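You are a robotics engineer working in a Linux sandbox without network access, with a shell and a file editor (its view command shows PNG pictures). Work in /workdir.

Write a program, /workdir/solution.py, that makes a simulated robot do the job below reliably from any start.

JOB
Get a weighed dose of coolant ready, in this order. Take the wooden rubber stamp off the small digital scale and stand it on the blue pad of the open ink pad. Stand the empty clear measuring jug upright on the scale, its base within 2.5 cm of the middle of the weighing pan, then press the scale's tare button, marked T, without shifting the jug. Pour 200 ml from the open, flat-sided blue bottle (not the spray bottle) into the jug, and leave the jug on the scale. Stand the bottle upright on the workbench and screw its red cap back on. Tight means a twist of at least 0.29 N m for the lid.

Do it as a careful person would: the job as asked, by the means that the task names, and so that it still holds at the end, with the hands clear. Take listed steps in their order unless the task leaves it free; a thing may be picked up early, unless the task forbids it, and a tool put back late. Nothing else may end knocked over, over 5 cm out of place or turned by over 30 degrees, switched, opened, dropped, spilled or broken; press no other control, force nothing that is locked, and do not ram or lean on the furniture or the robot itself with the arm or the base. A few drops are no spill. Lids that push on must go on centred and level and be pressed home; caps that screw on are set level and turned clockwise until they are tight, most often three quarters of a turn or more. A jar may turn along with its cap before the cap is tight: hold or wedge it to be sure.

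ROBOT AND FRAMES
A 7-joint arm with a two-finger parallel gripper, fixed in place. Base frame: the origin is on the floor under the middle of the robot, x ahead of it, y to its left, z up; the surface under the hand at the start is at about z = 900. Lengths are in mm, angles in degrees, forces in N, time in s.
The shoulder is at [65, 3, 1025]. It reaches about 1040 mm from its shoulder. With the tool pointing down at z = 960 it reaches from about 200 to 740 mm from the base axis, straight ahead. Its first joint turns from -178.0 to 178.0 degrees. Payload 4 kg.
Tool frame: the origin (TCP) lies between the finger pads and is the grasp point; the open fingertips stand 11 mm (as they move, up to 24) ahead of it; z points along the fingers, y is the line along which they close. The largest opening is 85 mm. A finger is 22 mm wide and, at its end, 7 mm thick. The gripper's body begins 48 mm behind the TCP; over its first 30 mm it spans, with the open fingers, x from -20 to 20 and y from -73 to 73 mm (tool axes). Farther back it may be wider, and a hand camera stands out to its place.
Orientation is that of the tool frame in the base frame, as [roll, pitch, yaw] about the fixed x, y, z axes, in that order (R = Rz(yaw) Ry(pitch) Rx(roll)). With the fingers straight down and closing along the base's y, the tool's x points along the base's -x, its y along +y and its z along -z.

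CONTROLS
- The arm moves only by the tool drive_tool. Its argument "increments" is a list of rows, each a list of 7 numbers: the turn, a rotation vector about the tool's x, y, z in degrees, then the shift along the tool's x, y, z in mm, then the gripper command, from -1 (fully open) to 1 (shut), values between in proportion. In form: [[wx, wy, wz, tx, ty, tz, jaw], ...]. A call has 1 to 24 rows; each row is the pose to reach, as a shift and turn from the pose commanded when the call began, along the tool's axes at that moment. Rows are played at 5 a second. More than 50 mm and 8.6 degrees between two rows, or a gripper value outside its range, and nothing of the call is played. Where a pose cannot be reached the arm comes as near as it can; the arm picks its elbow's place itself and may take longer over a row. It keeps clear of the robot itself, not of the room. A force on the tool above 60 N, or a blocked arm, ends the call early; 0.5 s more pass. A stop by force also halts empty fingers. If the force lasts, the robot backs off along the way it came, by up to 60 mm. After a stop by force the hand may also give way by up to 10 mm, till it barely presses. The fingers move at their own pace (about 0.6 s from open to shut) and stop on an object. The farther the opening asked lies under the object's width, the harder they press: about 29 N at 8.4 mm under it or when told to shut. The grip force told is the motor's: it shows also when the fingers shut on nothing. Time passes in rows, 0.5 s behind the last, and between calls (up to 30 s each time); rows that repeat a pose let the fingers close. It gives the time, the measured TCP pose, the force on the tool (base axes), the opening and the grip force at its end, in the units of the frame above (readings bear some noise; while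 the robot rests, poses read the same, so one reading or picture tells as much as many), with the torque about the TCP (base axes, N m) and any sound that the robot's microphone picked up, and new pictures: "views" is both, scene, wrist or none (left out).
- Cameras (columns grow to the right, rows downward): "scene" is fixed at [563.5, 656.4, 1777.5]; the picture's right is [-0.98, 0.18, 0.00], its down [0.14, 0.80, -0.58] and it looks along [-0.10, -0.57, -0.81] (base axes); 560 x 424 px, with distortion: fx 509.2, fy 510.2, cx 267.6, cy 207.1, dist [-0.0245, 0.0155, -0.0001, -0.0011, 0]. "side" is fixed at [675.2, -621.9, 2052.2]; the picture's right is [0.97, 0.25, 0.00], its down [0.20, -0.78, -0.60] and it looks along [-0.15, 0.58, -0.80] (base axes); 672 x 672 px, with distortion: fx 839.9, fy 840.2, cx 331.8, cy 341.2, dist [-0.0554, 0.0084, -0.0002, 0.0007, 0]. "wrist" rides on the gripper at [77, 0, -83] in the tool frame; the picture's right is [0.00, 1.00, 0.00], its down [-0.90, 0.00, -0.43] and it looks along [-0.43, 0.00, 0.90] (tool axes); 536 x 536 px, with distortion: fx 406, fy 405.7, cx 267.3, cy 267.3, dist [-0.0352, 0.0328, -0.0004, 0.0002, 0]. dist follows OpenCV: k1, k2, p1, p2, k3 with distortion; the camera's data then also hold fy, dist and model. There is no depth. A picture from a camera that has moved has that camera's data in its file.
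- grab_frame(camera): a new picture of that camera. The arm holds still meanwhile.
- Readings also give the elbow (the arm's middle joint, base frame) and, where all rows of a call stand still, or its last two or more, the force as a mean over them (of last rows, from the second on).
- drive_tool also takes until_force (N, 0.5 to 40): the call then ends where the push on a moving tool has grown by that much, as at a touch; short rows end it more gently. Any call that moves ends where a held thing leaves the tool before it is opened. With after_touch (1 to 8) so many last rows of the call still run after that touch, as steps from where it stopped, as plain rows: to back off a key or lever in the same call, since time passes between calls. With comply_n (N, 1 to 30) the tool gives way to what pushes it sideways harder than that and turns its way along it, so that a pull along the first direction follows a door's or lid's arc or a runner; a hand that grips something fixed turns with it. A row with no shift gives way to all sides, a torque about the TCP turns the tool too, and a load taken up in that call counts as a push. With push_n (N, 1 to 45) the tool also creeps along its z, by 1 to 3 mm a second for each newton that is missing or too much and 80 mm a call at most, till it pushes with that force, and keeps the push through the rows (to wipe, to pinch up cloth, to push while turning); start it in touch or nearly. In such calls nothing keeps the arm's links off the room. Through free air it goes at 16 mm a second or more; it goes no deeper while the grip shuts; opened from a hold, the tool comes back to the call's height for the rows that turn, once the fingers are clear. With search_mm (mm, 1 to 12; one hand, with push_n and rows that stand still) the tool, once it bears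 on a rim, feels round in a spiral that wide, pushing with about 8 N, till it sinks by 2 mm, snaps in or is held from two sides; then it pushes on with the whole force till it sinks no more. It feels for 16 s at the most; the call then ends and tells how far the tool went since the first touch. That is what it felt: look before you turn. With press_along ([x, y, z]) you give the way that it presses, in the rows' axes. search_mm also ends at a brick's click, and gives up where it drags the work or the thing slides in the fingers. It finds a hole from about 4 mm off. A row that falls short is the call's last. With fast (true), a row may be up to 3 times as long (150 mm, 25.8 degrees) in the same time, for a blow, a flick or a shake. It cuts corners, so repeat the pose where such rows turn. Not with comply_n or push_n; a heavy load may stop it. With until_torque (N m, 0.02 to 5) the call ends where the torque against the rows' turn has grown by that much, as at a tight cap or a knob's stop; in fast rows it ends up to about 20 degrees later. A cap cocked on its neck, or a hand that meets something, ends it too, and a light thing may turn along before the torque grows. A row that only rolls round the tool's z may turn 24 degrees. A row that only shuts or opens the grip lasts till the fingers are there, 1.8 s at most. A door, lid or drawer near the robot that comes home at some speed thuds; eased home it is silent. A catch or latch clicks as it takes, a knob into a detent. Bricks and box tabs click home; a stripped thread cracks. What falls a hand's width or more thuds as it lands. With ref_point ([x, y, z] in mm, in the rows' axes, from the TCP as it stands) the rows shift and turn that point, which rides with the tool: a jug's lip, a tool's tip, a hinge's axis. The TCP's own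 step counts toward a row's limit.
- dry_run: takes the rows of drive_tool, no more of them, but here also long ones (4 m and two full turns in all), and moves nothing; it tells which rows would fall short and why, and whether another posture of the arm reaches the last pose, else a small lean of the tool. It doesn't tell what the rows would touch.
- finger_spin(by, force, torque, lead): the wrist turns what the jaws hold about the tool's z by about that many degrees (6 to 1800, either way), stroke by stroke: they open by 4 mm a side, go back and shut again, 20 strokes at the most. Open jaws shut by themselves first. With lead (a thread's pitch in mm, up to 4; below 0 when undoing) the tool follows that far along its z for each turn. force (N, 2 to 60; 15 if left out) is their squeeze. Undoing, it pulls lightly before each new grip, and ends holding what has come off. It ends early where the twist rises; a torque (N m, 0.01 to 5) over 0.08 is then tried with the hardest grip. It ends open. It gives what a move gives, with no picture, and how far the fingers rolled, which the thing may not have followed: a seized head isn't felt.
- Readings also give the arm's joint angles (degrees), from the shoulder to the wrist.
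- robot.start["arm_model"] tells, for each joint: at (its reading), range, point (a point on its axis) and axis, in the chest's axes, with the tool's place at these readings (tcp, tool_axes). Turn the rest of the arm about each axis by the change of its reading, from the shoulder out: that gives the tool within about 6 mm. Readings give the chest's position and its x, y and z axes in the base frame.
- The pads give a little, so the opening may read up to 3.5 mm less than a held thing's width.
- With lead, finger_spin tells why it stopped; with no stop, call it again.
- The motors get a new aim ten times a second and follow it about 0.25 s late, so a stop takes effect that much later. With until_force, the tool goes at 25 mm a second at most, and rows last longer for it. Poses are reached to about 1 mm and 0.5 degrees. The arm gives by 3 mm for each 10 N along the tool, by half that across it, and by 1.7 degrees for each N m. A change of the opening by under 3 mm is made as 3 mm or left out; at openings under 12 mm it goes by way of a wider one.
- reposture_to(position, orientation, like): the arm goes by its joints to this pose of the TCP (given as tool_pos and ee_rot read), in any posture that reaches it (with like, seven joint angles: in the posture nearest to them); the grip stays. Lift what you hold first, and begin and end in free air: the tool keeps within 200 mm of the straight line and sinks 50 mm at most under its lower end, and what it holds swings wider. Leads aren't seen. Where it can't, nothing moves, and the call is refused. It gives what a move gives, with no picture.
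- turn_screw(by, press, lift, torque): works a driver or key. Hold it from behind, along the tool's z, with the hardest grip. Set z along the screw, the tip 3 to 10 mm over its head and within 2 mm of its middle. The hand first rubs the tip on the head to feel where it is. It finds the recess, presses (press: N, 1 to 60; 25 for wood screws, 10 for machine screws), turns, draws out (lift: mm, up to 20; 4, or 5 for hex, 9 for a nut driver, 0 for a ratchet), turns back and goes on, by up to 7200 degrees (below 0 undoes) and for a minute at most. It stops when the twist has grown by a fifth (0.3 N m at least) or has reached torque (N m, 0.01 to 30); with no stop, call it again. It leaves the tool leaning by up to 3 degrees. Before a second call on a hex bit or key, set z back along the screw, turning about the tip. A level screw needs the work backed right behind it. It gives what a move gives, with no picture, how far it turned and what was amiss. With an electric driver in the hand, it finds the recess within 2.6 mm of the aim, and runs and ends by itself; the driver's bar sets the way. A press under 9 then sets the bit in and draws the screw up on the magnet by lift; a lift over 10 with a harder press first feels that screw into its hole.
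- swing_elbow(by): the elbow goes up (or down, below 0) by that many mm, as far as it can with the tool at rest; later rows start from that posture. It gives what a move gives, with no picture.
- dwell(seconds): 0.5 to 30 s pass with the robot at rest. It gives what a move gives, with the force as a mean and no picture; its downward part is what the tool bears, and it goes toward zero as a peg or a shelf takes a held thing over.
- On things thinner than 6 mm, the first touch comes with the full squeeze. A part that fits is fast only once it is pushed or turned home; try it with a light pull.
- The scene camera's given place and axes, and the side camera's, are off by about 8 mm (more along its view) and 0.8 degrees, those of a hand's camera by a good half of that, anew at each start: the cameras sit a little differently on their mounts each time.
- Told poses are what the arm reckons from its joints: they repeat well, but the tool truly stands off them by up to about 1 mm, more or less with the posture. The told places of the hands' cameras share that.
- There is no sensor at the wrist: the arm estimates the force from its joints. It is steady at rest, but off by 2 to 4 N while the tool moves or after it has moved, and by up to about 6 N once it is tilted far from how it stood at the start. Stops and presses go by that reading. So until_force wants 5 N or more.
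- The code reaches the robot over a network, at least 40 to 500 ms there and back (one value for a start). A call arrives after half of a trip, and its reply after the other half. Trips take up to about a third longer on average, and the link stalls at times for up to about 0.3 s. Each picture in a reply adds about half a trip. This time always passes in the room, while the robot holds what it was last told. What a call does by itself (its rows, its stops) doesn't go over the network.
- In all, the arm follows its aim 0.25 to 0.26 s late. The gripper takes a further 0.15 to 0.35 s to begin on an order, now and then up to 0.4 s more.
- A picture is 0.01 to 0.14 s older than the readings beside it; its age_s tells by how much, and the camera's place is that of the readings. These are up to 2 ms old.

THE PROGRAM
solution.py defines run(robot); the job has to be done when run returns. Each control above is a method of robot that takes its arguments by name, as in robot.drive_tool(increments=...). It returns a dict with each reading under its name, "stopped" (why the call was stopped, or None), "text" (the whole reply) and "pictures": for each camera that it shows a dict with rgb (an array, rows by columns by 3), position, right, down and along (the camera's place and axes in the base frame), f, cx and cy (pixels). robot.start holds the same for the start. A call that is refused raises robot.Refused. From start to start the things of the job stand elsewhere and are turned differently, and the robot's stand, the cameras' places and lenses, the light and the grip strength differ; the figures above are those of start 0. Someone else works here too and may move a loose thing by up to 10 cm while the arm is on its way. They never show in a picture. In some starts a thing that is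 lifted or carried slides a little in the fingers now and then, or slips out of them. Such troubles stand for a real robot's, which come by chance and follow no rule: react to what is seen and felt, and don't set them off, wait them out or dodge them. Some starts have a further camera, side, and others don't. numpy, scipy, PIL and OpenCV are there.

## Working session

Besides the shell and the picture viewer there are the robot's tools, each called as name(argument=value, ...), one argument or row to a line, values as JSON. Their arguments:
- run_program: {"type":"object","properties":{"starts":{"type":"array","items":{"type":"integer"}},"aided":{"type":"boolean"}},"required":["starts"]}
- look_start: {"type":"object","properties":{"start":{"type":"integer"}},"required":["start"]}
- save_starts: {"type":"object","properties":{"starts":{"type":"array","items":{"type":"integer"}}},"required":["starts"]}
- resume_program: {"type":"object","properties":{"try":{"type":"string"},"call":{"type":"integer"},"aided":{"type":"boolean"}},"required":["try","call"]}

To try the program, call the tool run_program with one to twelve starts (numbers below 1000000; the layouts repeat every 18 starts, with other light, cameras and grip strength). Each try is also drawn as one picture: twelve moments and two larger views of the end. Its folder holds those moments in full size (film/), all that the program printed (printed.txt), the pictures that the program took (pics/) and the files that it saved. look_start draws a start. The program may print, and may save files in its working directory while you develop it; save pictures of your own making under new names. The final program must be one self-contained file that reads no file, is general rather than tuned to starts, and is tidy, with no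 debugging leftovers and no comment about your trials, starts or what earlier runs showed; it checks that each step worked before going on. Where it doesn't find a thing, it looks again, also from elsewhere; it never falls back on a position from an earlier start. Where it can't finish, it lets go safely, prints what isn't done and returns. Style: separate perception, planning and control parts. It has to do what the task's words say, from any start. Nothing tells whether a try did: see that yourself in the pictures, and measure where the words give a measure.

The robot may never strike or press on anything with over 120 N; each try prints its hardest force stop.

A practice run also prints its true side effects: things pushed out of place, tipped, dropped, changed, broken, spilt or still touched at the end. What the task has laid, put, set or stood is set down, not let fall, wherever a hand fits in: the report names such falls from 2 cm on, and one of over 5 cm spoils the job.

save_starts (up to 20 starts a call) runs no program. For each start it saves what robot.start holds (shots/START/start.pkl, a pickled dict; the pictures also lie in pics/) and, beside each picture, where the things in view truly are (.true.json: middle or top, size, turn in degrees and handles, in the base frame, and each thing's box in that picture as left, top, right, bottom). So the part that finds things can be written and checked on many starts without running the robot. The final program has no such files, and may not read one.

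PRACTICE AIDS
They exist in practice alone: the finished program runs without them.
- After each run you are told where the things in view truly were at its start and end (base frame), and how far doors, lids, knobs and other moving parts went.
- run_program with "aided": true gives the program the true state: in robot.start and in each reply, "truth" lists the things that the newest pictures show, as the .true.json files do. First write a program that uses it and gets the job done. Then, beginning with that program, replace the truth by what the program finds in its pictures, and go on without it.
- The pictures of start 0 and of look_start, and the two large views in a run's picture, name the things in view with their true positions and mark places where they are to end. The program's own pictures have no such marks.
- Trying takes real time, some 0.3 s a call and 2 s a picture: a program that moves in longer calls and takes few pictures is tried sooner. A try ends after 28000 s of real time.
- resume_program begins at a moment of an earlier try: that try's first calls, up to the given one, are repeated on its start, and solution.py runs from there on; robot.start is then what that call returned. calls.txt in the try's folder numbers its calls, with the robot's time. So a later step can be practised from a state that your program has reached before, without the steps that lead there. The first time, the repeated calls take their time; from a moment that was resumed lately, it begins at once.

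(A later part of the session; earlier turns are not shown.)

```bash
cd /workdir && cat src/30_control.py
```

```text
# ======================================================================================
# Control
# ======================================================================================

class Setback(Exception):
    """Something went wrong that a new attempt at the step may mend."""


def need(value, trouble):
    if value is None or value is False or value is np.False_:
        raise Setback(trouble)
    return value


class Arm:
    """The robot's controls in terms of frames, with the latest readings."""

    MOST_ROWS = 24

    def __init__(self, robot, kinematics):
        self.robot, self.kinematics = robot, kinematics
        self.jaw = -1.0
        self._note(robot.start)

    def _note(self, reply):
        self.tool = shift(*reply["tool_pos"])
        self.tool[:3, :3] = Rotation.from_euler("xyz", reply["ee_rot"], degrees=True).as_matrix()
        self.joints = np.array(reply["joint angles"], float)
        self.gap, self.squeeze = reply["finger_gap"], reply["finger_force"]
        self.force, self.moment = np.array(reply["wrist_force"]), np.array(reply["moment"])
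        self.clock, self.stopped, self.text = reply["clock"], reply.get("stopped"), reply.get("text", "")
        self.pictures = dict(reply.get("pictures") or {})

    def picture(self, camera):
        """A picture that was taken since the last move."""
        if camera not in self.pictures:
            self.pictures.update(self.robot.grab_frame(camera=camera)["pictures"])
        return self.pictures[camera]

    def wait(self, seconds):
        self._note(self.robot.dwell(seconds=seconds))

    def drive(self, path, **options):
        """Play the frames of a path as the rows of one call."""
        steps = inv(self.tool) @ np.array(path)
        turns = Rotation.from_matrix(steps[:, :3, :3]).as_rotvec(degrees=True)
        self._play(np.column_stack([turns, steps[:, :3, 3]]), **options)

    def _play(self, rows, **options):
        increments = [[*map(float, row), self.jaw] for row in rows]
        self._note(self.robot.drive_tool(increments=increments, **options))

    def move(self, *keys, pace=1.0):
        """Go through these frames along straight lines, easing in and out of each."""
        keys = list(keys)
        while keys:
            rows = []
            while keys:
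                here = rows[-1] if rows else self.tool
                leg = fill_path([here, keys[0]], 31 * pace, 5.4 * pace, eased=True)[1:]
                if len(leg) > self.MOST_ROWS:
                    keys.insert(0, blend(here, keys[0], [0.5])[0])
                elif len(rows) + len(leg) > self.MOST_ROWS:
                    break
                else:
                    rows.extend(leg)
                    keys.pop(0)
            self.drive(rows)
            distance, angle = apart(self.tool, rows[-1])
            need(not self.stopped, f"the arm was stopped ({self.stopped})")
            need(distance < 10 and angle < 4, "the arm fell short of its way")

    def rise_to(self, z):
        self.move(at_height(self.tool, z))

    def glide(self, keys):
        """Go slowly through frames that lie close together, without a stop at each."""
        path = fill_path([self.tool, *keys], 16, 3.2)[1:]
        for rows in np.array_split(path, np.ceil(len(path) / self.MOST_ROWS)):
            self.drive(rows)
            need(not self.stopped, f"the arm was stopped ({self.stopped})")

    def feel(self, key, force, mm=5.0, **options):
        """Go straight toward a frame, and tell whether the hand touched something first."""
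        distance, _ = apart(self.tool, key)
        self.drive(fill_path([self.tool, key], max(mm, distance / 23.5), 5)[1:], until_force=force, **options)
        return self.stopped is not None

    def roll(self, degrees, step, **options):
        """Turn about the tool's own axis; clockwise from above for a hand that points down."""
        angles = np.linspace(0, degrees, 1 + int(np.clip(np.ceil(abs(degrees) / step), 1, self.MOST_ROWS)))[1:]
        self._play([[0, 0, angle, 0, 0, 0] for angle in angles], **options)

    def hold_still(self, rows, **options):
        self._play(np.zeros((rows, 6)), **options)

    def grip(self, opening):
        jaw = float(1 - 2 * opening / OPEN)
        if jaw != self.jaw:
            self.jaw = jaw
            self.hold_still(2)

    def repose(self, joints):
        """Go to a posture along a straight line in the joints."""
        count = max(1, int(np.ceil(np.abs(joints - self.joints)[:6].max() / 60)))
        for posture in np.linspace(self.joints, joints, count + 1)[1:]:
            tool = self.kinematics.forward(posture)[0]
            angles = Rotation.from_matrix(tool[:3, :3]).as_euler("xyz", degrees=True)
            try:
                self._note(self.robot.reposture_to(position=tool[:3, 3].tolist(), orientation=angles.tolist(),
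                                                   like=posture.tolist()))
            except self.robot.Refused:
                self.move(*self.kinematics.forward(np.linspace(self.joints, posture, 5)[1:])[0])
            need(not self.stopped, f"the arm was stopped ({self.stopped})")
            need(np.abs(self.joints - posture)[3:].max() < 60, "the arm took another posture than planned")
```

```bash
cd /workdir && cat src/00_head.py && sed -n 1,300p src/20_planning.py
```

```text
"""Weigh out a dose of coolant: clear the scale, tare a jug on it, pour, and cap the bottle.

Lengths are in mm, angles in degrees, forces in N and time in s. A frame is a 4 x 4 matrix.
A thing's frame has its origin in the middle of its foot and its z axis along its height.

The parts of the program:
  geometry    frames and paths
  perception  finds the things in pictures and reads the scale
  planning    the arm's kinematics, clearances, grasps, routes and the pouring poses
  control     moves the arm, meters the dose and does the steps of the job
"""
import itertools
from collections import Counter, namedtuple
from functools import partial

import cv2
import numpy as np
from numpy.linalg import inv, norm
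from scipy.optimize import least_squares
from scipy.spatial.transform import Rotation

# ======================================================================================
# Geometry
# ======================================================================================

UP = np.array([0.0, 0.0, 1.0])
BENCH = 900.0

PAN_HEIGHT = 18.0                           # the scale's origin lies under the middle of its pan
BUTTON = np.array([-104.0, -55.0, 21.0])    # top of the tare button, on the scale
DISPLAY = np.array([-103.5, 1.5, 18.5])     # middle of the display, on the scale
PAD_HEIGHT = 14.0
SUPPORTS = {"scale": ((80, 80), PAN_HEIGHT), "pad": ((55, 36), PAD_HEIGHT)}     # half sizes, height
KNOB_HEIGHT = 61.0                          # middle of the stamp's round knob
JUG_HEIGHT, JUG_RADIUS = 145.0, 60.0
HANDLE_REACH = 94.0                         # the upright bar of the jug's handle, along the jug's x
NECK_HEIGHT, NECK_RADIUS = 210.0, 17.0      # the bottle's flat sides run along its x
CAP_HEIGHT = 22.0
CAP_SEAT, CAP_HOME = 207.5, 205.0           # the cap's foot: set loosely on the neck, and screwed on
TIGHT = 0.29                                # the twist of a tight cap, in N m
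OPEN = 85.0                                 # the hand's widest opening


def unit(vectors):
    return vectors / np.maximum(norm(vectors, axis=-1, keepdims=True), 1e-9)


def shift(x=0.0, y=0.0, z=0.0):
    frame = np.eye(4)
    frame[:3, 3] = x, y, z
    return frame


def turn(axis, degrees):
    i, j = {"x": (1, 2), "y": (2, 0), "z": (0, 1)}[axis]
    cos, sin = np.cos(np.radians(degrees)), np.sin(np.radians(degrees))
    frame = np.eye(4)
    frame[i, i], frame[i, j], frame[j, i], frame[j, j] = cos, -sin, sin, cos
    return frame


def nudge(values):
    """The frame for a shift (three values) and a rotation vector (three more)."""
    frame = shift(*values[:3])
    frame[:3, :3] = cv2.Rodrigues(np.radians(np.asarray(values[3:], float)))[0]
    return frame


def standing(position, yaw):
    return shift(*position) @ turn("z", yaw)


def hand(yaw, lean=0.0):
    """Fingers down with the camera on the side of `yaw`; `lean` swings the fingers that way."""
    return turn("z", yaw) @ turn("y", -lean) @ turn("x", 180)


def apply(frames, points):
    """Points (n, 3) or one point, carried by one frame or by a stack of frames."""
    points = np.asarray(points, float)
    origin = frames[..., :3, 3] if points.ndim == 1 else frames[..., None, :3, 3]
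    return points @ np.swapaxes(frames[..., :3, :3], -1, -2) + origin


def bearing(vector):
    return np.degrees(np.arctan2(vector[1], vector[0]))


def yaw_of(frame):
    return bearing(frame[:, 0])


def tilt_of(frame):
    return np.degrees(np.arccos(np.clip(frame[2, 2], -1, 1)))


def wrap(degrees, period=360.0):
    return (degrees + period / 2) % period - period / 2


def apart(a, b):
    """The distance and the angle between two frames."""
    cos = (np.trace(a[:3, :3].T @ b[:3, :3]) - 1) / 2
    return norm(a[:3, 3] - b[:3, 3]), np.degrees(np.arccos(np.clip(cos, -1, 1)))


def blend(a, b, shares):
    """The frames that lie these shares of the straight way from a to b."""
    shares = np.asarray(shares, float)[:, None]
    twist = Rotation.from_matrix(a[:3, :3].T @ b[:3, :3]).as_rotvec()
    frames = np.tile(np.eye(4), (len(shares), 1, 1))
    frames[:, :3, :3] = a[:3, :3] @ Rotation.from_rotvec(shares * twist).as_matrix()
    frames[:, :3, 3] = a[:3, 3] + shares * (b[:3, 3] - a[:3, 3])
    return frames


def fill_path(keys, mm=25.0, degrees=7.0, eased=False):
    """The frames from key to key in steps of about this size, the first key included."""
    path = [keys[0][None]]
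    for a, b in zip(keys, keys[1:]):
        distance, angle = apart(a, b)
        steps = max(distance / mm, angle / degrees)
        count = max(1, int(np.ceil(max(steps, 2 * np.sqrt(steps)) if eased else steps)))
        shares = np.arange(1, count + 1) / count
        path.append(blend(a, b, shares ** 2 * (3 - 2 * shares) if eased else shares))
    return np.concatenate(path)


def slab(length, width, corner, z, at=(0.0, 0.0), count=28):
    """Points round a level rectangle with rounded corners."""
    angles = (np.arange(count) + 0.5) * 2 * np.pi / count
    way = np.column_stack([np.cos(angles), np.sin(angles)])
    flat = np.sign(way) * (np.array([length, width]) / 2 - corner) + corner * way + at
    return np.column_stack([flat, np.full(count, float(z))])


def ring(radius, z, at=(0.0, 0.0), count=28):
    return slab(2 * radius, 2 * radius, radius, z, at, count)


WRIST_CAMERA = shift(77, 0, -83) @ turn("y", -25.46) @ turn("z", 90)     # in the tool's frame


def fingertip_reach(opening):
    return np.interp(opening, [0, 40, 60, OPEN], [24, 22, 18, 11])


def finger_parts(opening):
    """Convex parts, in the tool's frame, that enclose the fingers with a little to spare."""
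    pad, tip = opening / 2, fingertip_reach(opening)
    sections = [(13, pad - 2.5, pad + 9, tip + 2), (14, pad - 2.5, pad + 15, tip - 38),
                (21, pad - 5, pad + 27, tip - 50), (22, pad / 2 - 4, pad / 2 + 52, -66)]
    corners = [np.array([(x * half, y, z) for x in (1, -1) for y in (inner, outer)]) for half, inner, outer, z in sections]
    return [np.vstack(pair) * [1, side, 1] for pair in zip(corners, corners[1:]) for side in (1, -1)]


# ======================================================================================
# Planning
# ======================================================================================

# The room that each thing takes up: boxes (low corner, high corner, radius of the upright
# edges) in the thing's frame. The frame of the sheet folder lies under its red grip and also
# carries what is built in with it: the press, the cabinet and the wall.
SOLIDS = {
    "scale": [((-128, -85, 0), (92, 85, 19), 15)],
    "stamp": [((-31, -16, 0), (31, 16, 25), 2), ((-17, -17, 25), (17, 17, 78), 17)],
    "pad": [((-55, -36, 0), (55, 108, 16), 2)],
    "jug": [((-55, -55, 0), (55, 55, 70), 55), ((-61, -61, 70), (61, 61, 146), 61),
            ((-74, -15, 120), (-50, 15, 146), 10), ((50, -10, 25), (101, 10, 135), 2)],
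    "bottle": [((-59, -29, 0), (59, 29, 165), 12), ((-48, -26, 165), (48, 26, 185), 15),
               ((-32, -23, 185), (32, 23, 200), 20), ((-18, -18, 200), (18, 18, 223), 18)],
    "cap": [((-20, -20, 0), (20, 20, 22), 20)],
    "spray": [((-48, -48, 0), (48, 48, 160), 48), ((-72, -72, 160), (72, 72, 245), 72)],
    "folder": [((176, -133, 0), (326, 133, 97), 2), ((140, -106, 60), (178, 106, 85), 2),
               ((-14, -87, 30), (14, 87, 58), 2), ((0, -87, 35), (148, -73, 66), 2),
               ((0, 73, 35), (148, 87, 66), 2),
               ((258, -106, 90), (312, 106, 202), 2), ((280, -68, 165), (396, 68, 195), 22),
               ((13, 260, 0), (273, 415, 45), 2), ((58, 280, 0), (263, 380, 260), 2),
               ((103, 275, 200), (148, 315, 490), 2), ((493, 50, 0), (654, 460, 330), 2),
               ((654, -1500, 0), (900, 600, 1500), 2)],
}
ROBOT_SOLIDS = [((-900, 148, 700), (-21, 216, 1800), 34),     # the stand's mast, and no way round it
                ((-45, 90, 1520), (20, 275, 1600), 10)]       # the mast's head

HOVER = 110.0           # how far before a grasp the hand stops to look
RETREAT = 80.0
ROOM = 22.0             # clearance sought on the way
OVER_CLUTTER, OVER_THINGS, OVER_ALL = BENCH + 35, BENCH + 250, BENCH + 450      # heights for travel
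CAP_GRIP = 29.0         # height of the tool's origin over the foot of the held cap
BODY_GRIP = shift(-14.5, 0, 108) @ hand(0, 82)       # so deep that the palm backs the bottle
BODY_LEAD = np.array([shift(-70, 0, 290) @ hand(0, 58), shift(-40, 0, 215) @ hand(0, 80),
                      shift(-30, 0, 114) @ hand(0, 82)])
SAFE_TILT, FIRST_TILT, LAST_TILT = 25.0, 50.0, 95.0

KNOB_WIDTH, RIM_WIDTH, HANDLE_WIDTH, NECK_WIDTH, BODY_WIDTH, CAP_WIDTH = 31.5, 6.0, 9.0, 34.0, 57.0, 39.5

Plan = namedtuple("Plan", "posture opening width grip lead way")
Tip = namedtuple("Tip", "posture merit side last_tilt")
Pour = namedtuple("Pour", "bottle plan route side last_tilt")


class Kinematics:
    """The seven-joint arm. All methods work on stacks of postures."""

    UPPER, FORE, HAND = 420.76, 314.34, 309.5
    LINKS = np.array([[0, 0, 0], [0, -5.38, 0], [0, -6.4, 210.38], [0, 6.38, 210.38],
                      [0, 6.4, 208.44], [0, 0.2, 105.9], [0, 0.15, 167.5], [0, 0, 142.0]])
    AXES = ((2, 1), (1, 1), (2, -1), (1, 1), (2, -1), (1, 1), (2, -1))      # axis and sense
    LOW = np.array([-175, -126, -175, 2, -175, -117, -175.0])
    HIGH = np.array([175, 126, 175, 145, 175, 117, 175.0])
    ELBOW_SWINGS = np.radians(np.arange(-84, 85, 14.0))

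    def __init__(self, chest):
        self.shoulder = np.asarray(chest, float) + [60, 0, 0]

    def forward(self, joints):
        """The tool's frame, a point on each joint's axis, and the axes."""
        angles = np.radians(joints)
        stack = angles.shape[:-1]
        basis = np.tile(np.eye(3), stack + (1, 1))
        point, points, axes = self.shoulder, [], []
        for joint, (axis, sense) in enumerate(self.AXES):
            point = point + basis @ self.LINKS[joint]
            points.append(point)
            axes.append(sense * basis[..., axis])
            cos, sin = np.cos(angles[..., joint, None]), sense * np.sin(angles[..., joint, None])
            i, j = (axis + 1) % 3, (axis + 2) % 3
            basis[..., i], basis[..., j] = (cos * basis[..., i] + sin * basis[..., j],
                                            cos * basis[..., j] - sin * basis[..., i])
        tool = np.tile(np.eye(4), stack + (1, 1))
        tool[..., :3, :3] = basis * [-1, -1, 1]
        tool[..., :3, 3] = point + basis @ self.LINKS[7]
        return tool, np.stack(points, -2), np.stack(axes, -2)

    def postures(self, tools):
        """For each tool frame a choice of postures that reach it; NaN where it is too far."""
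        wrist = (tools[..., :3, 3] - self.HAND * tools[..., :3, 2] - self.shoulder)[..., None, :]
        far, out = norm(wrist, axis=-1, keepdims=True), unit(wrist)
        with np.errstate(invalid="ignore"):
            bend = np.arccos((far ** 2 - self.UPPER ** 2 - self.FORE ** 2) / (2 * self.UPPER * self.FORE))
            rise = np.arccos((far ** 2 + self.UPPER ** 2 - self.FORE ** 2) / (2 * far * self.UPPER))
        above = unit(UP - out * out[..., 2:])
        swings = self.ELBOW_SWINGS[:, None]
        toward_elbow = above * np.cos(swings) + np.cross(out, above) * np.sin(swings)
        hinge = np.cross(toward_elbow, out)

        def link(angle):
            along = out * np.cos(angle) + toward_elbow * np.sin(angle)
            return np.stack([np.cross(hinge, along), hinge, along], -1)

        def zyz(m, flip):
            return (np.arctan2(flip * m[..., 1, 2], flip * m[..., 0, 2]),
                    flip * np.arccos(np.clip(m[..., 2, 2], -1, 1)),
                    np.arctan2(flip * m[..., 2, 1], -flip * m[..., 2, 0]))

        upper = link(rise)
        rest = np.swapaxes(link(rise - bend), -1, -2) @ (tools[..., None, :3, :3] * [-1, -1, 1])
        found = []
        for shoulder_flip, wrist_flip in itertools.product((1, -1), repeat=2):
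            (q1, q2, q3), (q5, q6, q7) = zyz(upper, shoulder_flip), zyz(rest, wrist_flip)
            found.append(np.stack([q1, q2, -q3, bend[..., 0] + 0 * q1, -q5, q6, -q7], -1))
        return np.degrees(np.concatenate(found, -2))

    def slack(self, joints):
        """How far a posture is from the joints' stops and from the arm's full stretch."""
        slack = np.minimum(joints - self.LOW, self.HIGH - joints).min(-1)
        return np.nan_to_num(np.minimum(slack, 0.7 * (joints[..., 3] - 14)), nan=-99.0)

    def track(self, joints, path):
        """The postures that the drive takes along a path, and whether it keeps to the path."""
        lever, trace = 300.0, []
        keeps = np.ones(len(joints), bool)
        for goal in path:
            before = joints
            for _ in range(2):
                tool, points, axes = self.forward(joints)
                twist = np.cross(tool[:, :3, :3], goal[:3, :3], axisa=1, axisb=0).sum(1) / 2
                error = np.hstack([goal[:3, 3] - tool[:, :3, 3], lever * twist])
                effect = np.concatenate([np.cross(axes, tool[:, None, :3, 3] - points), lever * axes], 2)
                gram = np.swapaxes(effect, 1, 2) @ effect + 60 * np.eye(6)
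                joints = joints + np.degrees(effect @ np.linalg.solve(gram, error[..., None]))[..., 0]
            keeps &= (norm(error, axis=1) < 12) & (np.abs(joints - before).max(1) < 18)
            trace.append(joints)
        return np.stack(trace, 1), keeps

    def bearing_to(self, point):
        return bearing(point[:3] - self.shoulder)

    @staticmethod
    def overview(heading, reach=0.0):
        """The hand high above everything, its camera looking down; farther out with more `reach`."""
        return np.array([heading, 5 + reach, 0, 31 - 0.5 * reach, 0, 112 - 0.6 * reach, 0.0])


def hand_spheres(opening):
    """Spheres (x, y, z, radius) in the tool's frame that enclose the hand."""
    pad, tip = opening / 2 + 2, fingertip_reach(opening)
    paired = [(0, pad, tip - 9, 11), (0, pad + 3, tip - 27, 14), (0, pad + 10, tip - 52, 22),
              (0, pad / 2 + 27, -68, 24), (56, 24, -156, 27)]
    single = [(0, 0, -72, 26), (-36, 0, -104, 26), (82, 0, -102, 23), (55, 0, -115, 20),
              (0, 0, -310, 60)] + [(0, 0, z, 43) for z in range(-125, -280, -36)]
    return np.array(single + [(x, side * y, z, r) for x, y, z, r in paired for side in (1, -1)], float)


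def skin(name):
    """Points all over a thing, in its frame."""
    points = []
    for low, high, corner in SOLIDS[name]:
        size, middle = np.subtract(high, low), np.add(high, low) / 2
        count = 16 if corner > 30 else 8 if corner > 5 else 4
        for z in np.linspace(low[2], high[2], 2 + int(size[2] // 60)):
            points.append(slab(size[0], size[1], corner, z, middle[:2], count))
            if size[0] - 2 * corner > 60:
                points.append([[middle[0], low[1], z], [middle[0], high[1], z]])
    return np.vstack(points)


def laden_spheres(name, grip, width):
    """Spheres in the tool's frame that enclose the hand and the thing in it."""
    return np.vstack([hand_spheres(width), np.pad(apply(inv(grip), skin(name)), ((0, 0), (0, 1)))])


def stays_clear(room, wanted):
    """Whether clearances along a path reach what is wanted, but for tight places at its ends."""
    steps = np.arange(len(room))
    near_ends = np.minimum(room[0] + 2 * steps, room[-1] + 2 * steps[::-1]) - 4
    return bool((room >= np.minimum(wanted, near_ends)).all())


def lead_in(grip):
    """Where the hand stops to look on its way into a grip."""
    return [grip @ shift(z=-HOVER), grip @ shift(z=-45)]


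def at_height(frame, z):
    return shift(z=z - frame[2, 3]) @ frame


class PourArc:
    """The frames of the bottle as it tips with its lip over the jug.

    The held bottle hides all of the hand camera's picture but the upper corners. So as it tips
    it also swings about its lip, to keep the scale's display in the corner given by `side`.
    """

    def __init__(self, scale, jug, grip, side):
        self.rim = apply(jug, (0, 0, JUG_HEIGHT)) - 8 * scale[:3, 0]
        digits = apply(scale, DISPLAY + [0, 5, 0])
        self.tilts = np.arange(FIRST_TILT, LAST_TILT + 1, 5.0)
        angles, swings = np.array([yaw_of(scale) - 110 * side, 15.0 * side]), []
        for tilt in self.tilts:
            corner = np.array([0.55 * side, np.interp(tilt, [50, 70, 95], [-0.18, -0.38, -0.52])])

            def miss(candidate):
                seen = apply(inv(self._frame(tilt, *candidate) @ grip @ WRIST_CAMERA), digits)
                return seen[:2] / seen[2] - corner

            angles = least_squares(miss, angles).x
            swings.append(angles)
        self.swings = np.array(swings)

    def _frame(self, tilt, heading, roll):
        behind = np.interp(tilt, [25, 45], [70, 8])
        above = np.interp(tilt, [25, 45, 60, 90], [135, 114, 91, 61])
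        return (standing(self.rim, heading) @ shift(-behind, 0, above) @ turn("y", tilt)
                @ shift(-NECK_RADIUS, 0, -218) @ turn("z", roll))

    def frame(self, tilt, swung_as_at=None):
        swung = max(tilt, 1.6 * FIRST_TILT - 0.6 * tilt - 3) if swung_as_at is None else swung_as_at
        return self._frame(tilt, *(np.interp(swung, self.tilts, column) for column in self.swings.T))

    def frames(self, first, last):
        return [self.frame(tilt) for tilt in np.linspace(first, last, 2 + int(abs(last - first) // 6))]


class Planner:
    """Chooses grasps and ways among the things in `places`, which the caller keeps up to date."""

    def __init__(self, kinematics, places):
        self.kinematics = kinematics
        self.places = places
        self.chance = np.random.default_rng(0)
        self.leeway = 0             # with more of it, margins shrink and choices vary

    def _whim(self, count):
        return 8 * self.leeway * self.chance.random(count)

    # ---- clearances

    def room(self, centres, radii, ignore=()):
        """The least clearance in each set (last axis but one) of spheres."""
        least = np.full(centres.shape[:-1], 150.0)
        things = [(frame, SOLIDS[name]) for name, frame in self.places.items() if name not in ignore]
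        for frame, boxes in things + [(np.eye(4), ROBOT_SOLIDS)]:
            x, y, z = np.moveaxis(apply(inv(frame), centres), -1, 0)
            for low, high, corner in boxes:
                over = np.maximum(low[2] - z, z - high[2])
                ahead = np.maximum(low[0] - x, x - high[0])
                aside = np.maximum(low[1] - y, y - high[1])
                near = np.maximum(np.maximum(ahead, aside), over) < least
                ahead, aside, over = ahead[near] + corner, aside[near] + corner, over[near]
                level = self._box_distance(ahead, aside) - corner
                least[near] = np.minimum(least[near], self._box_distance(level, over))
        return (least - radii).min(-1)

    @staticmethod
    def _box_distance(a, b):
        return np.hypot(np.maximum(a, 0), np.maximum(b, 0)) + np.minimum(np.maximum(a, b), 0)

    def sweep(self, frames, spheres, ignore=()):
        return self.room(apply(frames, spheres[:, :3]), spheres[:, 3], ignore)

    def arm_room(self, joints, ignore=()):
        """The clearance of the arm's links from the room, and of the hand from the arm."""
        tool, points, _ = self.kinematics.forward(joints)
        shoulder, elbow, wrist = (points[..., i, None, :] for i in (1, 3, 5))
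        shares = np.linspace(0, 1, 6)[:, None]
        upper, fore = shoulder + shares * (elbow - shoulder), elbow + shares * (wrist - elbow)
        links = np.concatenate([upper, fore], -2)
        trunk = np.concatenate([upper, shoulder - 70 * UP, shoulder - 140 * UP], -2)
        spheres = hand_spheres(OPEN / 2)
        gaps = norm(apply(tool, spheres[:, :3])[..., None, :, :] - trunk[..., None, :], axis=-1)
        own = (gaps - spheres[:, 3]).min((-1, -2)) - 55
        return np.minimum.reduce([self.room(links, 52.0, ignore), links[..., 2].min(-1) - 52 - BENCH, own])

    # ---- postures and free travel

    def _traces(self, keys, ignore):
        """All the ways in which the arm gets along the keys, and the merit of each."""
        choice = self.kinematics.postures(keys[0])
        traces, keeps = self.kinematics.track(choice[self.kinematics.slack(choice) > 2], fill_path(keys))
        slack = self.kinematics.slack(traces).min(1)
        good = keeps & (slack > 2)
        if good.any():
            good[good] = self.arm_room(traces[good, ::2], ignore).min(1) > 15
        first = traces[good, 0]
        elbow_height = self.kinematics.forward(first)[1][:, 3, 2]
        merit = np.minimum(slack[good], 20) + 0.03 * elbow_height - 0.06 * np.abs(first[:, 2]) - 15 * (first[:, 5] < 0)
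        return traces[good], merit + self._whim(len(first))

    def posture_for(self, keys, joints, ignore=()):
        """The best posture in which to begin a path of the tool, or None."""
        traces, merit = self._traces(keys, ignore)
        return traces[np.argmax(merit - 0.04 * norm(traces[:, 0] - joints, axis=1)), 0] if len(traces) else None

    def _route_faults(self, stops, spheres, ignore, upright, floor):
        """By how much each of some routes fails in clearance, joint range or uprightness."""
        shares = np.linspace(0, 1, int(np.clip(np.abs(np.diff(stops, axis=1)[..., :6]).max() / 4, 6, 30)))
        trace = np.concatenate([stops[:, [i]] + shares[:, None] * (stops[:, [i + 1]] - stops[:, [i]])
                                for i in range(stops.shape[1] - 1)], 1)
        tools = self.kinematics.forward(trace)[0]
        centres = apply(tools, spheres[:, :3])
        over_clutter = (centres[..., 2] - spheres[:, 3]).min(-1) - floor
        measures = [(np.minimum(self.room(centres, spheres[:, 3], ignore), over_clutter), 2 * ROOM),
                    (self.arm_room(trace, ignore), ROOM), (self.kinematics.slack(trace), 4)]
        if upright is not None:
```

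```bash
cd /workdir && sed -n 300,570p src/20_planning.py; cat src/35_doser.py
```

```text
        if upright is not None:
            tilts = np.degrees(np.arccos(np.clip(tools[..., 2, :3] @ upright, -1, 1)))
            measures += [(-tilts, -SAFE_TILT), (-tools[..., 2, 3], -OVER_ALL - 60 * self.leeway)]
        fault = 0
        for value, wanted in measures:
            for end in (0, -1):
                wanted = np.minimum(wanted, value[:, [end]] + 0.4 * norm(trace - trace[:, [end]], axis=-1))
            fault = fault + np.maximum(wanted - value - 4, 0).max(1)
        return fault

    def route(self, start, goal, spheres, ignore=(), upright=None, floor=OVER_CLUTTER):
        """The postures by which the arm gets from one posture to another, or None.

        `spheres` enclose the hand and its load; `upright` is a direction on the tool to keep up, for
        a load that is also to be carried low.
        """
        def lifted(joints, share):
            wrist = self.kinematics.forward(joints)[1][5]
            high = self.kinematics.overview(np.clip(self.kinematics.bearing_to(wrist), -85, 85))
            return joints + share * np.append((high - joints)[:6], 0)

        def judge(vias):
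            stops = np.array([[start, *pair, goal] for pair in vias])
            faults = self._route_faults(stops, spheres, ignore, upright, floor)
            return faults, 10 * faults + np.abs(np.diff(stops, axis=1)).max(2).sum(1)

        if not judge([[]])[0][0]:
            return [goal]
        vias = np.array([[lifted(start + part * (goal - start), a), lifted(goal + part * (start - goal), b)]
                         for part in (0, 0.3) for a, b in itertools.product((0.12, 0.3, 0.6, 1), repeat=2)])
        for spread in np.geomspace(16, 3, 14):
            faults, costs = judge(vias)
            if not faults.all():
                return [*vias[np.where(faults > 0, np.inf, costs).argmin()], goal]
            best = vias[np.argsort(costs)[:4]]
            vias = np.vstack([best[:1], best.mean(0) + self.chance.normal(0, spread, (31, 2, 7))])
        return None

    def _ranked(self, costs, keys, opening, ignore, least_room=5.0):
        """The options whose key frames the hand fits into and the arm reaches, best first."""
        slack = self.kinematics.slack(self.kinematics.postures(keys)).max(-1).min(-1)
        room = np.full(len(keys), -np.inf)
        room[slack > 2] = self.sweep(keys[slack > 2], hand_spheres(opening), ignore).min(-1, initial=99)
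        total = np.asarray(costs) + 1.5 * np.maximum(25 - room, 0) + 1.5 * np.maximum(15 - slack, 0)
        return [i for i in np.argsort(total + self._whim(len(keys))) if room[i] > least_room - 3 * self.leeway]

    def viewpoint(self, point, joints, distance, swing=0.0, ignore=()):
        """A posture from which the hand's camera has a free view of a point, or None."""
        heading = self.kinematics.bearing_to(point) + swing
        options = list(itertools.product(range(-80, 81, 20), (10, 22, 35, 50, 65), (1, 0.8)))
        tools = np.array([hand(heading + yaw, lean) for yaw, lean, _ in options])
        for tool, (_, _, share) in zip(tools, options):
            tool[:3, 3] = point - apply(tool @ WRIST_CAMERA, share * distance * np.array([0, -0.12, 1]))
        costs = [0.2 * abs(yaw) + 0.4 * abs(lean - 25) + 60 * (1 - share) for yaw, lean, share in options]
        costs += np.maximum(OVER_THINGS - tools[:, 2, 3], 0)
        for i in self._ranked(costs, tools[:, None], OPEN, (), 2 * ROOM):
            sight = np.linspace(point, apply(tools[i], WRIST_CAMERA[:3, 3]), 12)[2:]
            posture = self.posture_for([tools[i]], joints)
            if posture is not None and self.room(sight, 0.0, ignore) > 15:
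                return posture
        return None

    # ---- carrying

    def _way_out(self, name, grip, spheres, start):
        """Frames that bring a standing thing to where it can be lifted freely."""
        low, best = shift(z=9) @ start, (-np.inf, [])
        ignore = (name, "scale", "pad") if start[2, 3] > BENCH + 5 else (name,)
        for reach, angle, swing in [(0, 0, 0), *itertools.product((50, 100, 150), range(0, 360, 24), (0, 25, -25))]:
            out = shift(*reach * turn("z", angle)[:3, 0]) @ low @ turn("z", swing)
            slide = self.sweep(fill_path([low, out], 15) @ grip, spheres, ignore)
            rise = self.sweep(fill_path([out, shift(z=70) @ out], 15) @ grip, spheres, ignore).min()
            slack = self.kinematics.slack(self.kinematics.postures(shift(z=50) @ out @ grip)).max()
            if not reach and rise > 15 and slack > 6:
                return []
            squeeze = min(slide.min() - min(slide[0], ROOM), 0) + min(rise - 7, 0)
            merit = (min(rise, ROOM) + 3 * squeeze + 3 * min(slack, 10) + 0.5 * np.minimum(slide[:4], ROOM).mean()
                     - 0.03 * reach - 0.15 * abs(swing))
            best = max(best, (merit, [low, out] if reach else []), key=lambda pair: pair[0])
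        return best[1]

    def _ways(self, name, grip, spheres, start, end):
        """Free ways, short and low ones first, for a held thing from `start` to `end` in the air."""
        across = unit(np.cross(UP, end[:3, 3] - start[:3, 3]))
        choices = itertools.product((55, 110, 180, 260), (0.5, 0.25, 0.75), (0, 70, -70, 150, -150, 240, -240))
        for height, share, offset in sorted(choices, key=lambda c: 1.3 * c[0] + abs(c[2])):
            up = at_height(start, max(BENCH + height, start[2, 3] + 35))
            over = at_height(end, max(BENCH + height, end[2, 3]))
            via = at_height(shift(*offset * across) @ blend(up, over, [share])[0], max(up[2, 3], over[2, 3]))
            straight = not offset and abs(over[2, 3] - up[2, 3]) < 35
            if straight and share != 0.5:
                continue
            way = [up] + [via] * (not straight) + [over] + [end] * bool(over[2, 3] > end[2, 3] + 1)
            rise = self.sweep(fill_path([start, up]) @ grip, spheres, (name,))
            room = self.sweep(fill_path(way) @ grip, spheres, (name,))
            if rise.min() > min(rise[0], 10) - 3 and room.min() > 5 - self.leeway and stays_clear(room, ROOM):
                yield way

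    def transfer(self, name, options, opening, width, joints, above):
        """The best plan for one of the options (cost, grip, goal) to move a thing, or None."""
        start = self.places[name]
        costs, grips, goals = (np.array(column) for column in zip(*options))
        keys = np.stack([start @ grips @ shift(z=-HOVER), start @ grips, shift(z=above) @ goals @ grips,
                         goals @ grips, goals @ grips @ shift(z=-RETREAT)], 1)
        for i in self._ranked(costs, keys, opening, (name,))[:30]:
            if self.posture_for(keys[i], joints, (name,)) is None:
                continue
            grip, spheres = grips[i], laden_spheres(name, grips[i], width)
            out = self._way_out(name, grip, spheres, start)
            ways = self._ways(name, grip, spheres, [start, *out][-1], shift(z=above) @ goals[i])
            for way in itertools.islice(ways, 6):
                posture = self.posture_for([*keys[i, :2], *((out + way) @ grip), *keys[i, 3:]], joints, (name,))
                if posture is not None:
                    return Plan(posture, opening, width, grip, lead_in(grip), [*out, *way, goals[i]])
        return None

    # ---- the steps of the job

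    def stamp_to_pad(self, joints):
        """Take the stamp by its knob, and stand it lengthwise on the pad."""
        start, options = self.places["stamp"], []
        for flip in (0, 180):
            goal = self.places["pad"] @ standing((0, 0, PAD_HEIGHT), flip)
            for yaw, lean in itertools.product(range(0, 360, 15), (0, 12, 24, 36, 48, 60)):
                grip = shift(z=KNOB_HEIGHT) @ hand(yaw, lean) @ shift(z=-3)
                options.append((0.6 * lean + 0.1 * apart(start, goal)[1] + self._awkward(goal @ grip), grip, goal))
        return self.transfer("stamp", options, 65.0, KNOB_WIDTH, joints, above=70.0)

    def jug_to_scale(self, joints):
        """Pinch the jug's rim clear of handle and spout; stand it with the handle off the keys."""
        start, options = self.places["jug"], []
        turns = {0, 35, -35, round(np.clip(wrap(yaw_of(start) - yaw_of(self.places["scale"])), -50, 50))}
        round_rim = (35, 45, 60, 75, 90, 105, 120, 135, 145)
        for place, facing, lean in itertools.product(round_rim, (90, -90), (0, 12, 24, 35, 47)):
            for side, handle in itertools.product((1, -1), turns):
                grip = (turn("z", side * place) @ shift(JUG_RADIUS - 2, 0, JUG_HEIGHT - 15) @ turn("y", 4)
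                        @ hand(facing, lean) @ shift(z=-6))
                goal = self.places["scale"] @ standing((0, 0, PAN_HEIGHT), handle)
                cost = 0.012 * lean ** 2 + 0.2 * abs(place - 90) + 0.3 * abs(handle) + self._awkward(start @ grip)
                options.append((cost, grip, goal))
        return self.transfer("jug", options, 42.0, RIM_WIDTH, joints, above=45.0)

    def restand_jug(self, are_bare, joints):
        """Take the jug from the side by its handle, and stand it where its rim is free."""
        start, options = self.places["jug"], []
        spots = level_grid((*start[:2, 3], BENCH), 280, 40).reshape(-1, 3)
        spots = spots[are_bare(spots, 55) & (self.room(spots[:, None] + np.outer([10, 90, 180], UP), 0.0, ("jug",)) > 100)]
        for spot in spots[np.argsort(norm(spots - start[:3, 3], axis=1))[:12]]:
            for side, skew, lean, swing in itertools.product((1, -1), (0, 5, 10, 14), (45, 60, 75), (0, 30)):
                grip = shift(HANDLE_REACH + skew / 3, 0, 85) @ hand(side * (90 - skew), lean) @ shift(z=-11)
                cost = 0.1 * skew ** 2 + 0.1 * norm(spot - self.kinematics.shoulder)
                options.append((cost, grip, standing(spot, yaw_of(start) - side * swing)))
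        return self.transfer("jug", options, 30.0, HANDLE_WIDTH, joints, above=35.0) if options else None

    def bottle_to(self, goal, joints):
        """Take the bottle by its neck from above, and stand it at the goal."""
        start, options = self.places["bottle"], []
        for end, yaw, lean in itertools.product((goal, goal @ turn("z", 180)), range(0, 360, 15), (0, 12, 24)):
            grip = shift(z=NECK_HEIGHT + 5) @ hand(yaw, lean) @ shift(z=-8)
            options.append((lean + 0.1 * apart(start, end)[1] + self._awkward(start @ grip), grip, end))
        return self.transfer("bottle", options, 65.0, NECK_WIDTH, joints, above=35.0)

    def lift_cap(self, joints):
        """Take the cap squarely from above, and lift it."""
        start = self.places["cap"]
        grips = np.array([shift(z=CAP_GRIP) @ hand(yaw) for yaw in range(0, 360, 10)])
        keys = np.stack([start @ grips @ shift(z=-share * HOVER) for share in (1, 0.5, 0.25, 0)], 1)
        for i in self._ranked([self._awkward(tool) for tool in keys[:, 0]], keys, 58.0, ("cap",)):
            posture = self.posture_for(keys[i], joints, ("cap",))
            if posture is not None:
                return Plan(posture, 58.0, CAP_WIDTH, grips[i], lead_in(grips[i]), [shift(z=HOVER) @ start])
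        return None

    def capping_posture(self, name="bottle"):
        """The hand upright over the neck or the cap on it, wound back for a long turn, or None."""
        point = np.append(self.places[name][:2, 3], BENCH + CAP_SEAT + CAP_GRIP + 42)
        heading = self.kinematics.bearing_to(point)
        choice = self.kinematics.postures(shift(*point) @ hand(heading + 165))
        choice = choice[self.kinematics.slack(choice) > 1]
        return choice[norm(choice - self.kinematics.overview(heading), axis=1).argmin()] if len(choice) else None

    def _awkward(self, tool):
        """A small cost for a hand that is turned with its camera toward the robot."""
        return 0.05 * abs(wrap(yaw_of(tool) - self.kinematics.bearing_to(tool[:3, 3])))

    def press(self, joints):
        """A posture, and the frame on the scale in which the shut fingers touch the tare button."""
        away = bearing(BUTTON)
        options = list(itertools.product(range(0, 360, 20), (0, 45, -45, 80, -80), (2, 7, 12, 18)))
        touches = np.array([shift(*BUTTON) @ turn("z", away + way) @ turn("y", lean) @ hand(yaw) @ shift(z=-24)
                            for yaw, way, lean in options])
        tools = self.places["scale"] @ touches
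        stops = np.array([shift(z=-JUG_HEIGHT - ROOM), shift(z=-70), np.eye(4)])
        keys = tools[:, None] @ stops
        costs = [option[2] + 2 * self._awkward(tool) for option, tool in zip(options, tools)]
        for i in self._ranked(costs, keys, 0.0, ("scale",), 12.0):
            posture = self.posture_for(keys[i], joints)
            if posture is not None:
                return Plan(posture, 0.0, 0.0, touches[i], touches[i] @ stops[:2], [])
        return None

    def _suits_capping(self, spots):
        """Whether an upright hand can work above these spots, with room for a bottle to turn."""
        tools = np.array([shift(*spot) @ shift(z=CAP_SEAT + 70) @ hand(self.kinematics.bearing_to(spot))
                          for spot in spots])
        column = spots[:, None] + np.outer([10, 70, 140], UP)
        return ((self.kinematics.slack(self.kinematics.postures(tools)).max(-1) > 6)
                & (self.room(column, 0.0, ("bottle",)) > 72 - 3 * self.leeway)
                & (norm(spots - self.places["cap"][:3, 3], axis=1) > 110 - 6 * self.leeway))

    def _tips(self):
        """The ways in which the arm can tip the bottle over the jug."""
        for side in (1, -1):
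            arc = PourArc(self.places["scale"], self.places["jug"], BODY_GRIP, side)
            for last in np.arange(LAST_TILT, 79, -3):
                tools = arc.frames(SAFE_TILT, last) @ BODY_GRIP
                traces, merits = self._traces(tools, ("bottle",))
                if len(traces) and self.sweep(tools, hand_spheres(BODY_WIDTH), ("bottle",)).min() > 10:
                    yield from (Tip(trace[0], merit + last, side, last) for trace, merit in zip(traces, merits))
                    break

    def pours_from(self, bottles, costs, joints):
        """Pours, best first, for those frames of the bottle at which the hand can take its body."""
        keys = np.array(bottles)[:, None] @ np.array([*BODY_LEAD, BODY_GRIP])
        tips = list(self._tips())
        spheres = laden_spheres("bottle", BODY_GRIP, BODY_WIDTH)
        for i in self._ranked(costs, keys, OPEN, ("bottle",), 15.0)[:200]:
            lifted = shift(z=110) @ bottles[i]
            taking = zip(*self._traces([*keys[i], lifted @ BODY_GRIP], ("bottle",)))
            pairs = [(0.04 * norm(trace[0] - joints) + 0.15 * norm(trace[-1] - tip.posture) - merit - tip.merit, trace, tip)
                     for trace, merit in taking for tip in tips]
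            for _, trace, tip in sorted(pairs, key=lambda pair: pair[0])[:1]:
                route = self.route(trace[-1], tip.posture, spheres, ("bottle",), BODY_GRIP[2, :3])
                if route and self.route(joints, trace[0], hand_spheres(OPEN), ("bottle",)):
                    plan = Plan(trace[0], OPEN, BODY_WIDTH, BODY_GRIP, BODY_LEAD, [lifted])
                    yield Pour(bottles[i], plan, route, tip.side, tip.last_tilt)

    def pour(self, joints):
        """A pour that takes the bottle where it stands, or None."""
        bottle = self.places["bottle"]
        if not self._suits_capping(bottle[None, :3, 3])[0]:
            return None
        return next(self.pours_from([bottle, bottle @ turn("z", 180)], [0, 0], joints), None)

    def restand_bottle(self, are_bare, joints):
        """A plan that stands the bottle where it can be poured from and capped, or None."""
        here = self.places["bottle"]
        steps = np.arange(-400, 401, 25.0)
        spots = here[:3, 3] + [(x, y, 0) for x in steps for y in steps]
        spots = spots[are_bare(spots, 62)]
        for wobble in ring(8, 0, count=4):
            spots = spots[self._suits_capping(spots + wobble)] if len(spots) else spots
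        spots = spots[np.argsort(norm(spots - here[:3, 3], axis=1))[:40 + 30 * self.leeway]]
        goals = [standing(spot, yaw) for spot in spots for yaw in range(0, 360, 15)]
        costs = [0.04 * apart(here, goal)[0] for goal in goals]
        for pour in self.pours_from(goals, costs, joints) if goals else ():
            plan = self.bottle_to(pour.bottle, joints)
            if plan is not None:
                return plan
        return None




class Doser:
    """Tips the held bottle until the scale shows the dose. A ml of the coolant weighs a gram."""

    DOSE, SHORTFALL = 200, 5
    GRAMS_PER_DEGREE = 60.0     # well over what a further degree lets out, so that steps stay short
    FORESIGHT = 4.0             # for how long a stream is counted on to go on by itself
    AFTERFLOW = 0.6             # for how long the reading goes on rising, once the bottle is told back
    SETTLING = 0.025            # the share by which the scale overstates liquid that still moves

    def __init__(self, arm, arc, last_tilt, weigh, grams):
        self.arm, self.arc, self.last_tilt, self.weigh = arm, arc, last_tilt, weigh
        self.tilt = SAFE_TILT
        self.grams = grams

    def swing_to(self, tilt):
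        frames = self.arc.frames(self.tilt, tilt)[1:]
        self.tilt = max(self.tilt, tilt)
        self.arm.glide(frames @ BODY_GRIP)
        self.tilt = tilt

    def _tip(self, step):
        """Tip by a small step or, if it is very small, keep still; then read the scale."""
        if abs(step) < 0.12:
            self.arm.hold_still(1, views="wrist")
        else:
            self.tilt = min(self.tilt + step, self.last_tilt)
            path = fill_path([self.arm.tool, self.arc.frame(self.tilt) @ BODY_GRIP], 30, 5.5)
            self.arm.drive(path[1:], views="wrist")
        need(not self.arm.stopped, f"the arm was stopped ({self.arm.stopped})")
        need(abs(self.arm.gap - BODY_WIDTH) < 4.5, "the bottle has slipped")
        self.grams = need(self.weigh(range(self.grams - 10, self.grams + 100)), "the scale cannot be read")

    def _goal(self):
        """The reading to aim at, if all that is in the jug now has settled."""
        return self.DOSE + self.SETTLING * (self.DOSE - self.grams)

    def _stream(self):
        """Keep up a stream that thins toward the end."""
        rate, stalls, goal = 0.0, 0, self._goal()
        while self.grams + self.AFTERFLOW * rate < goal - 2:
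            grams, clock = self.grams, self.arm.clock
            step = (goal - grams - self.FORESIGHT * rate) / self.GRAMS_PER_DEGREE
            if step < -0.5:
                self._tip(3 * step)
            else:
                self._tip(np.clip(step, 0, 0.7) if rate > 2 else np.clip(step, 0.18, 1.5))
            rate = max(self.grams - grams, 0) / (self.arm.clock - clock)
            if self.grams < grams - 1:
                goal = self._goal()
            stalls += self.tilt >= self.last_tilt and not rate
            need(stalls < 5, "no more comes out of the bottle")

    def pour(self):
        """Pour, let the reading settle, and top up if need be."""
        for _ in range(4):
            self._tip(0)
            self._stream()
            for step in (-5, -5, 0, 0):
                self._tip(step)
            if self.grams >= self.DOSE - self.SHORTFALL:
                return self.grams
            self._tip(9)
        raise Setback("the dose is still short")
```

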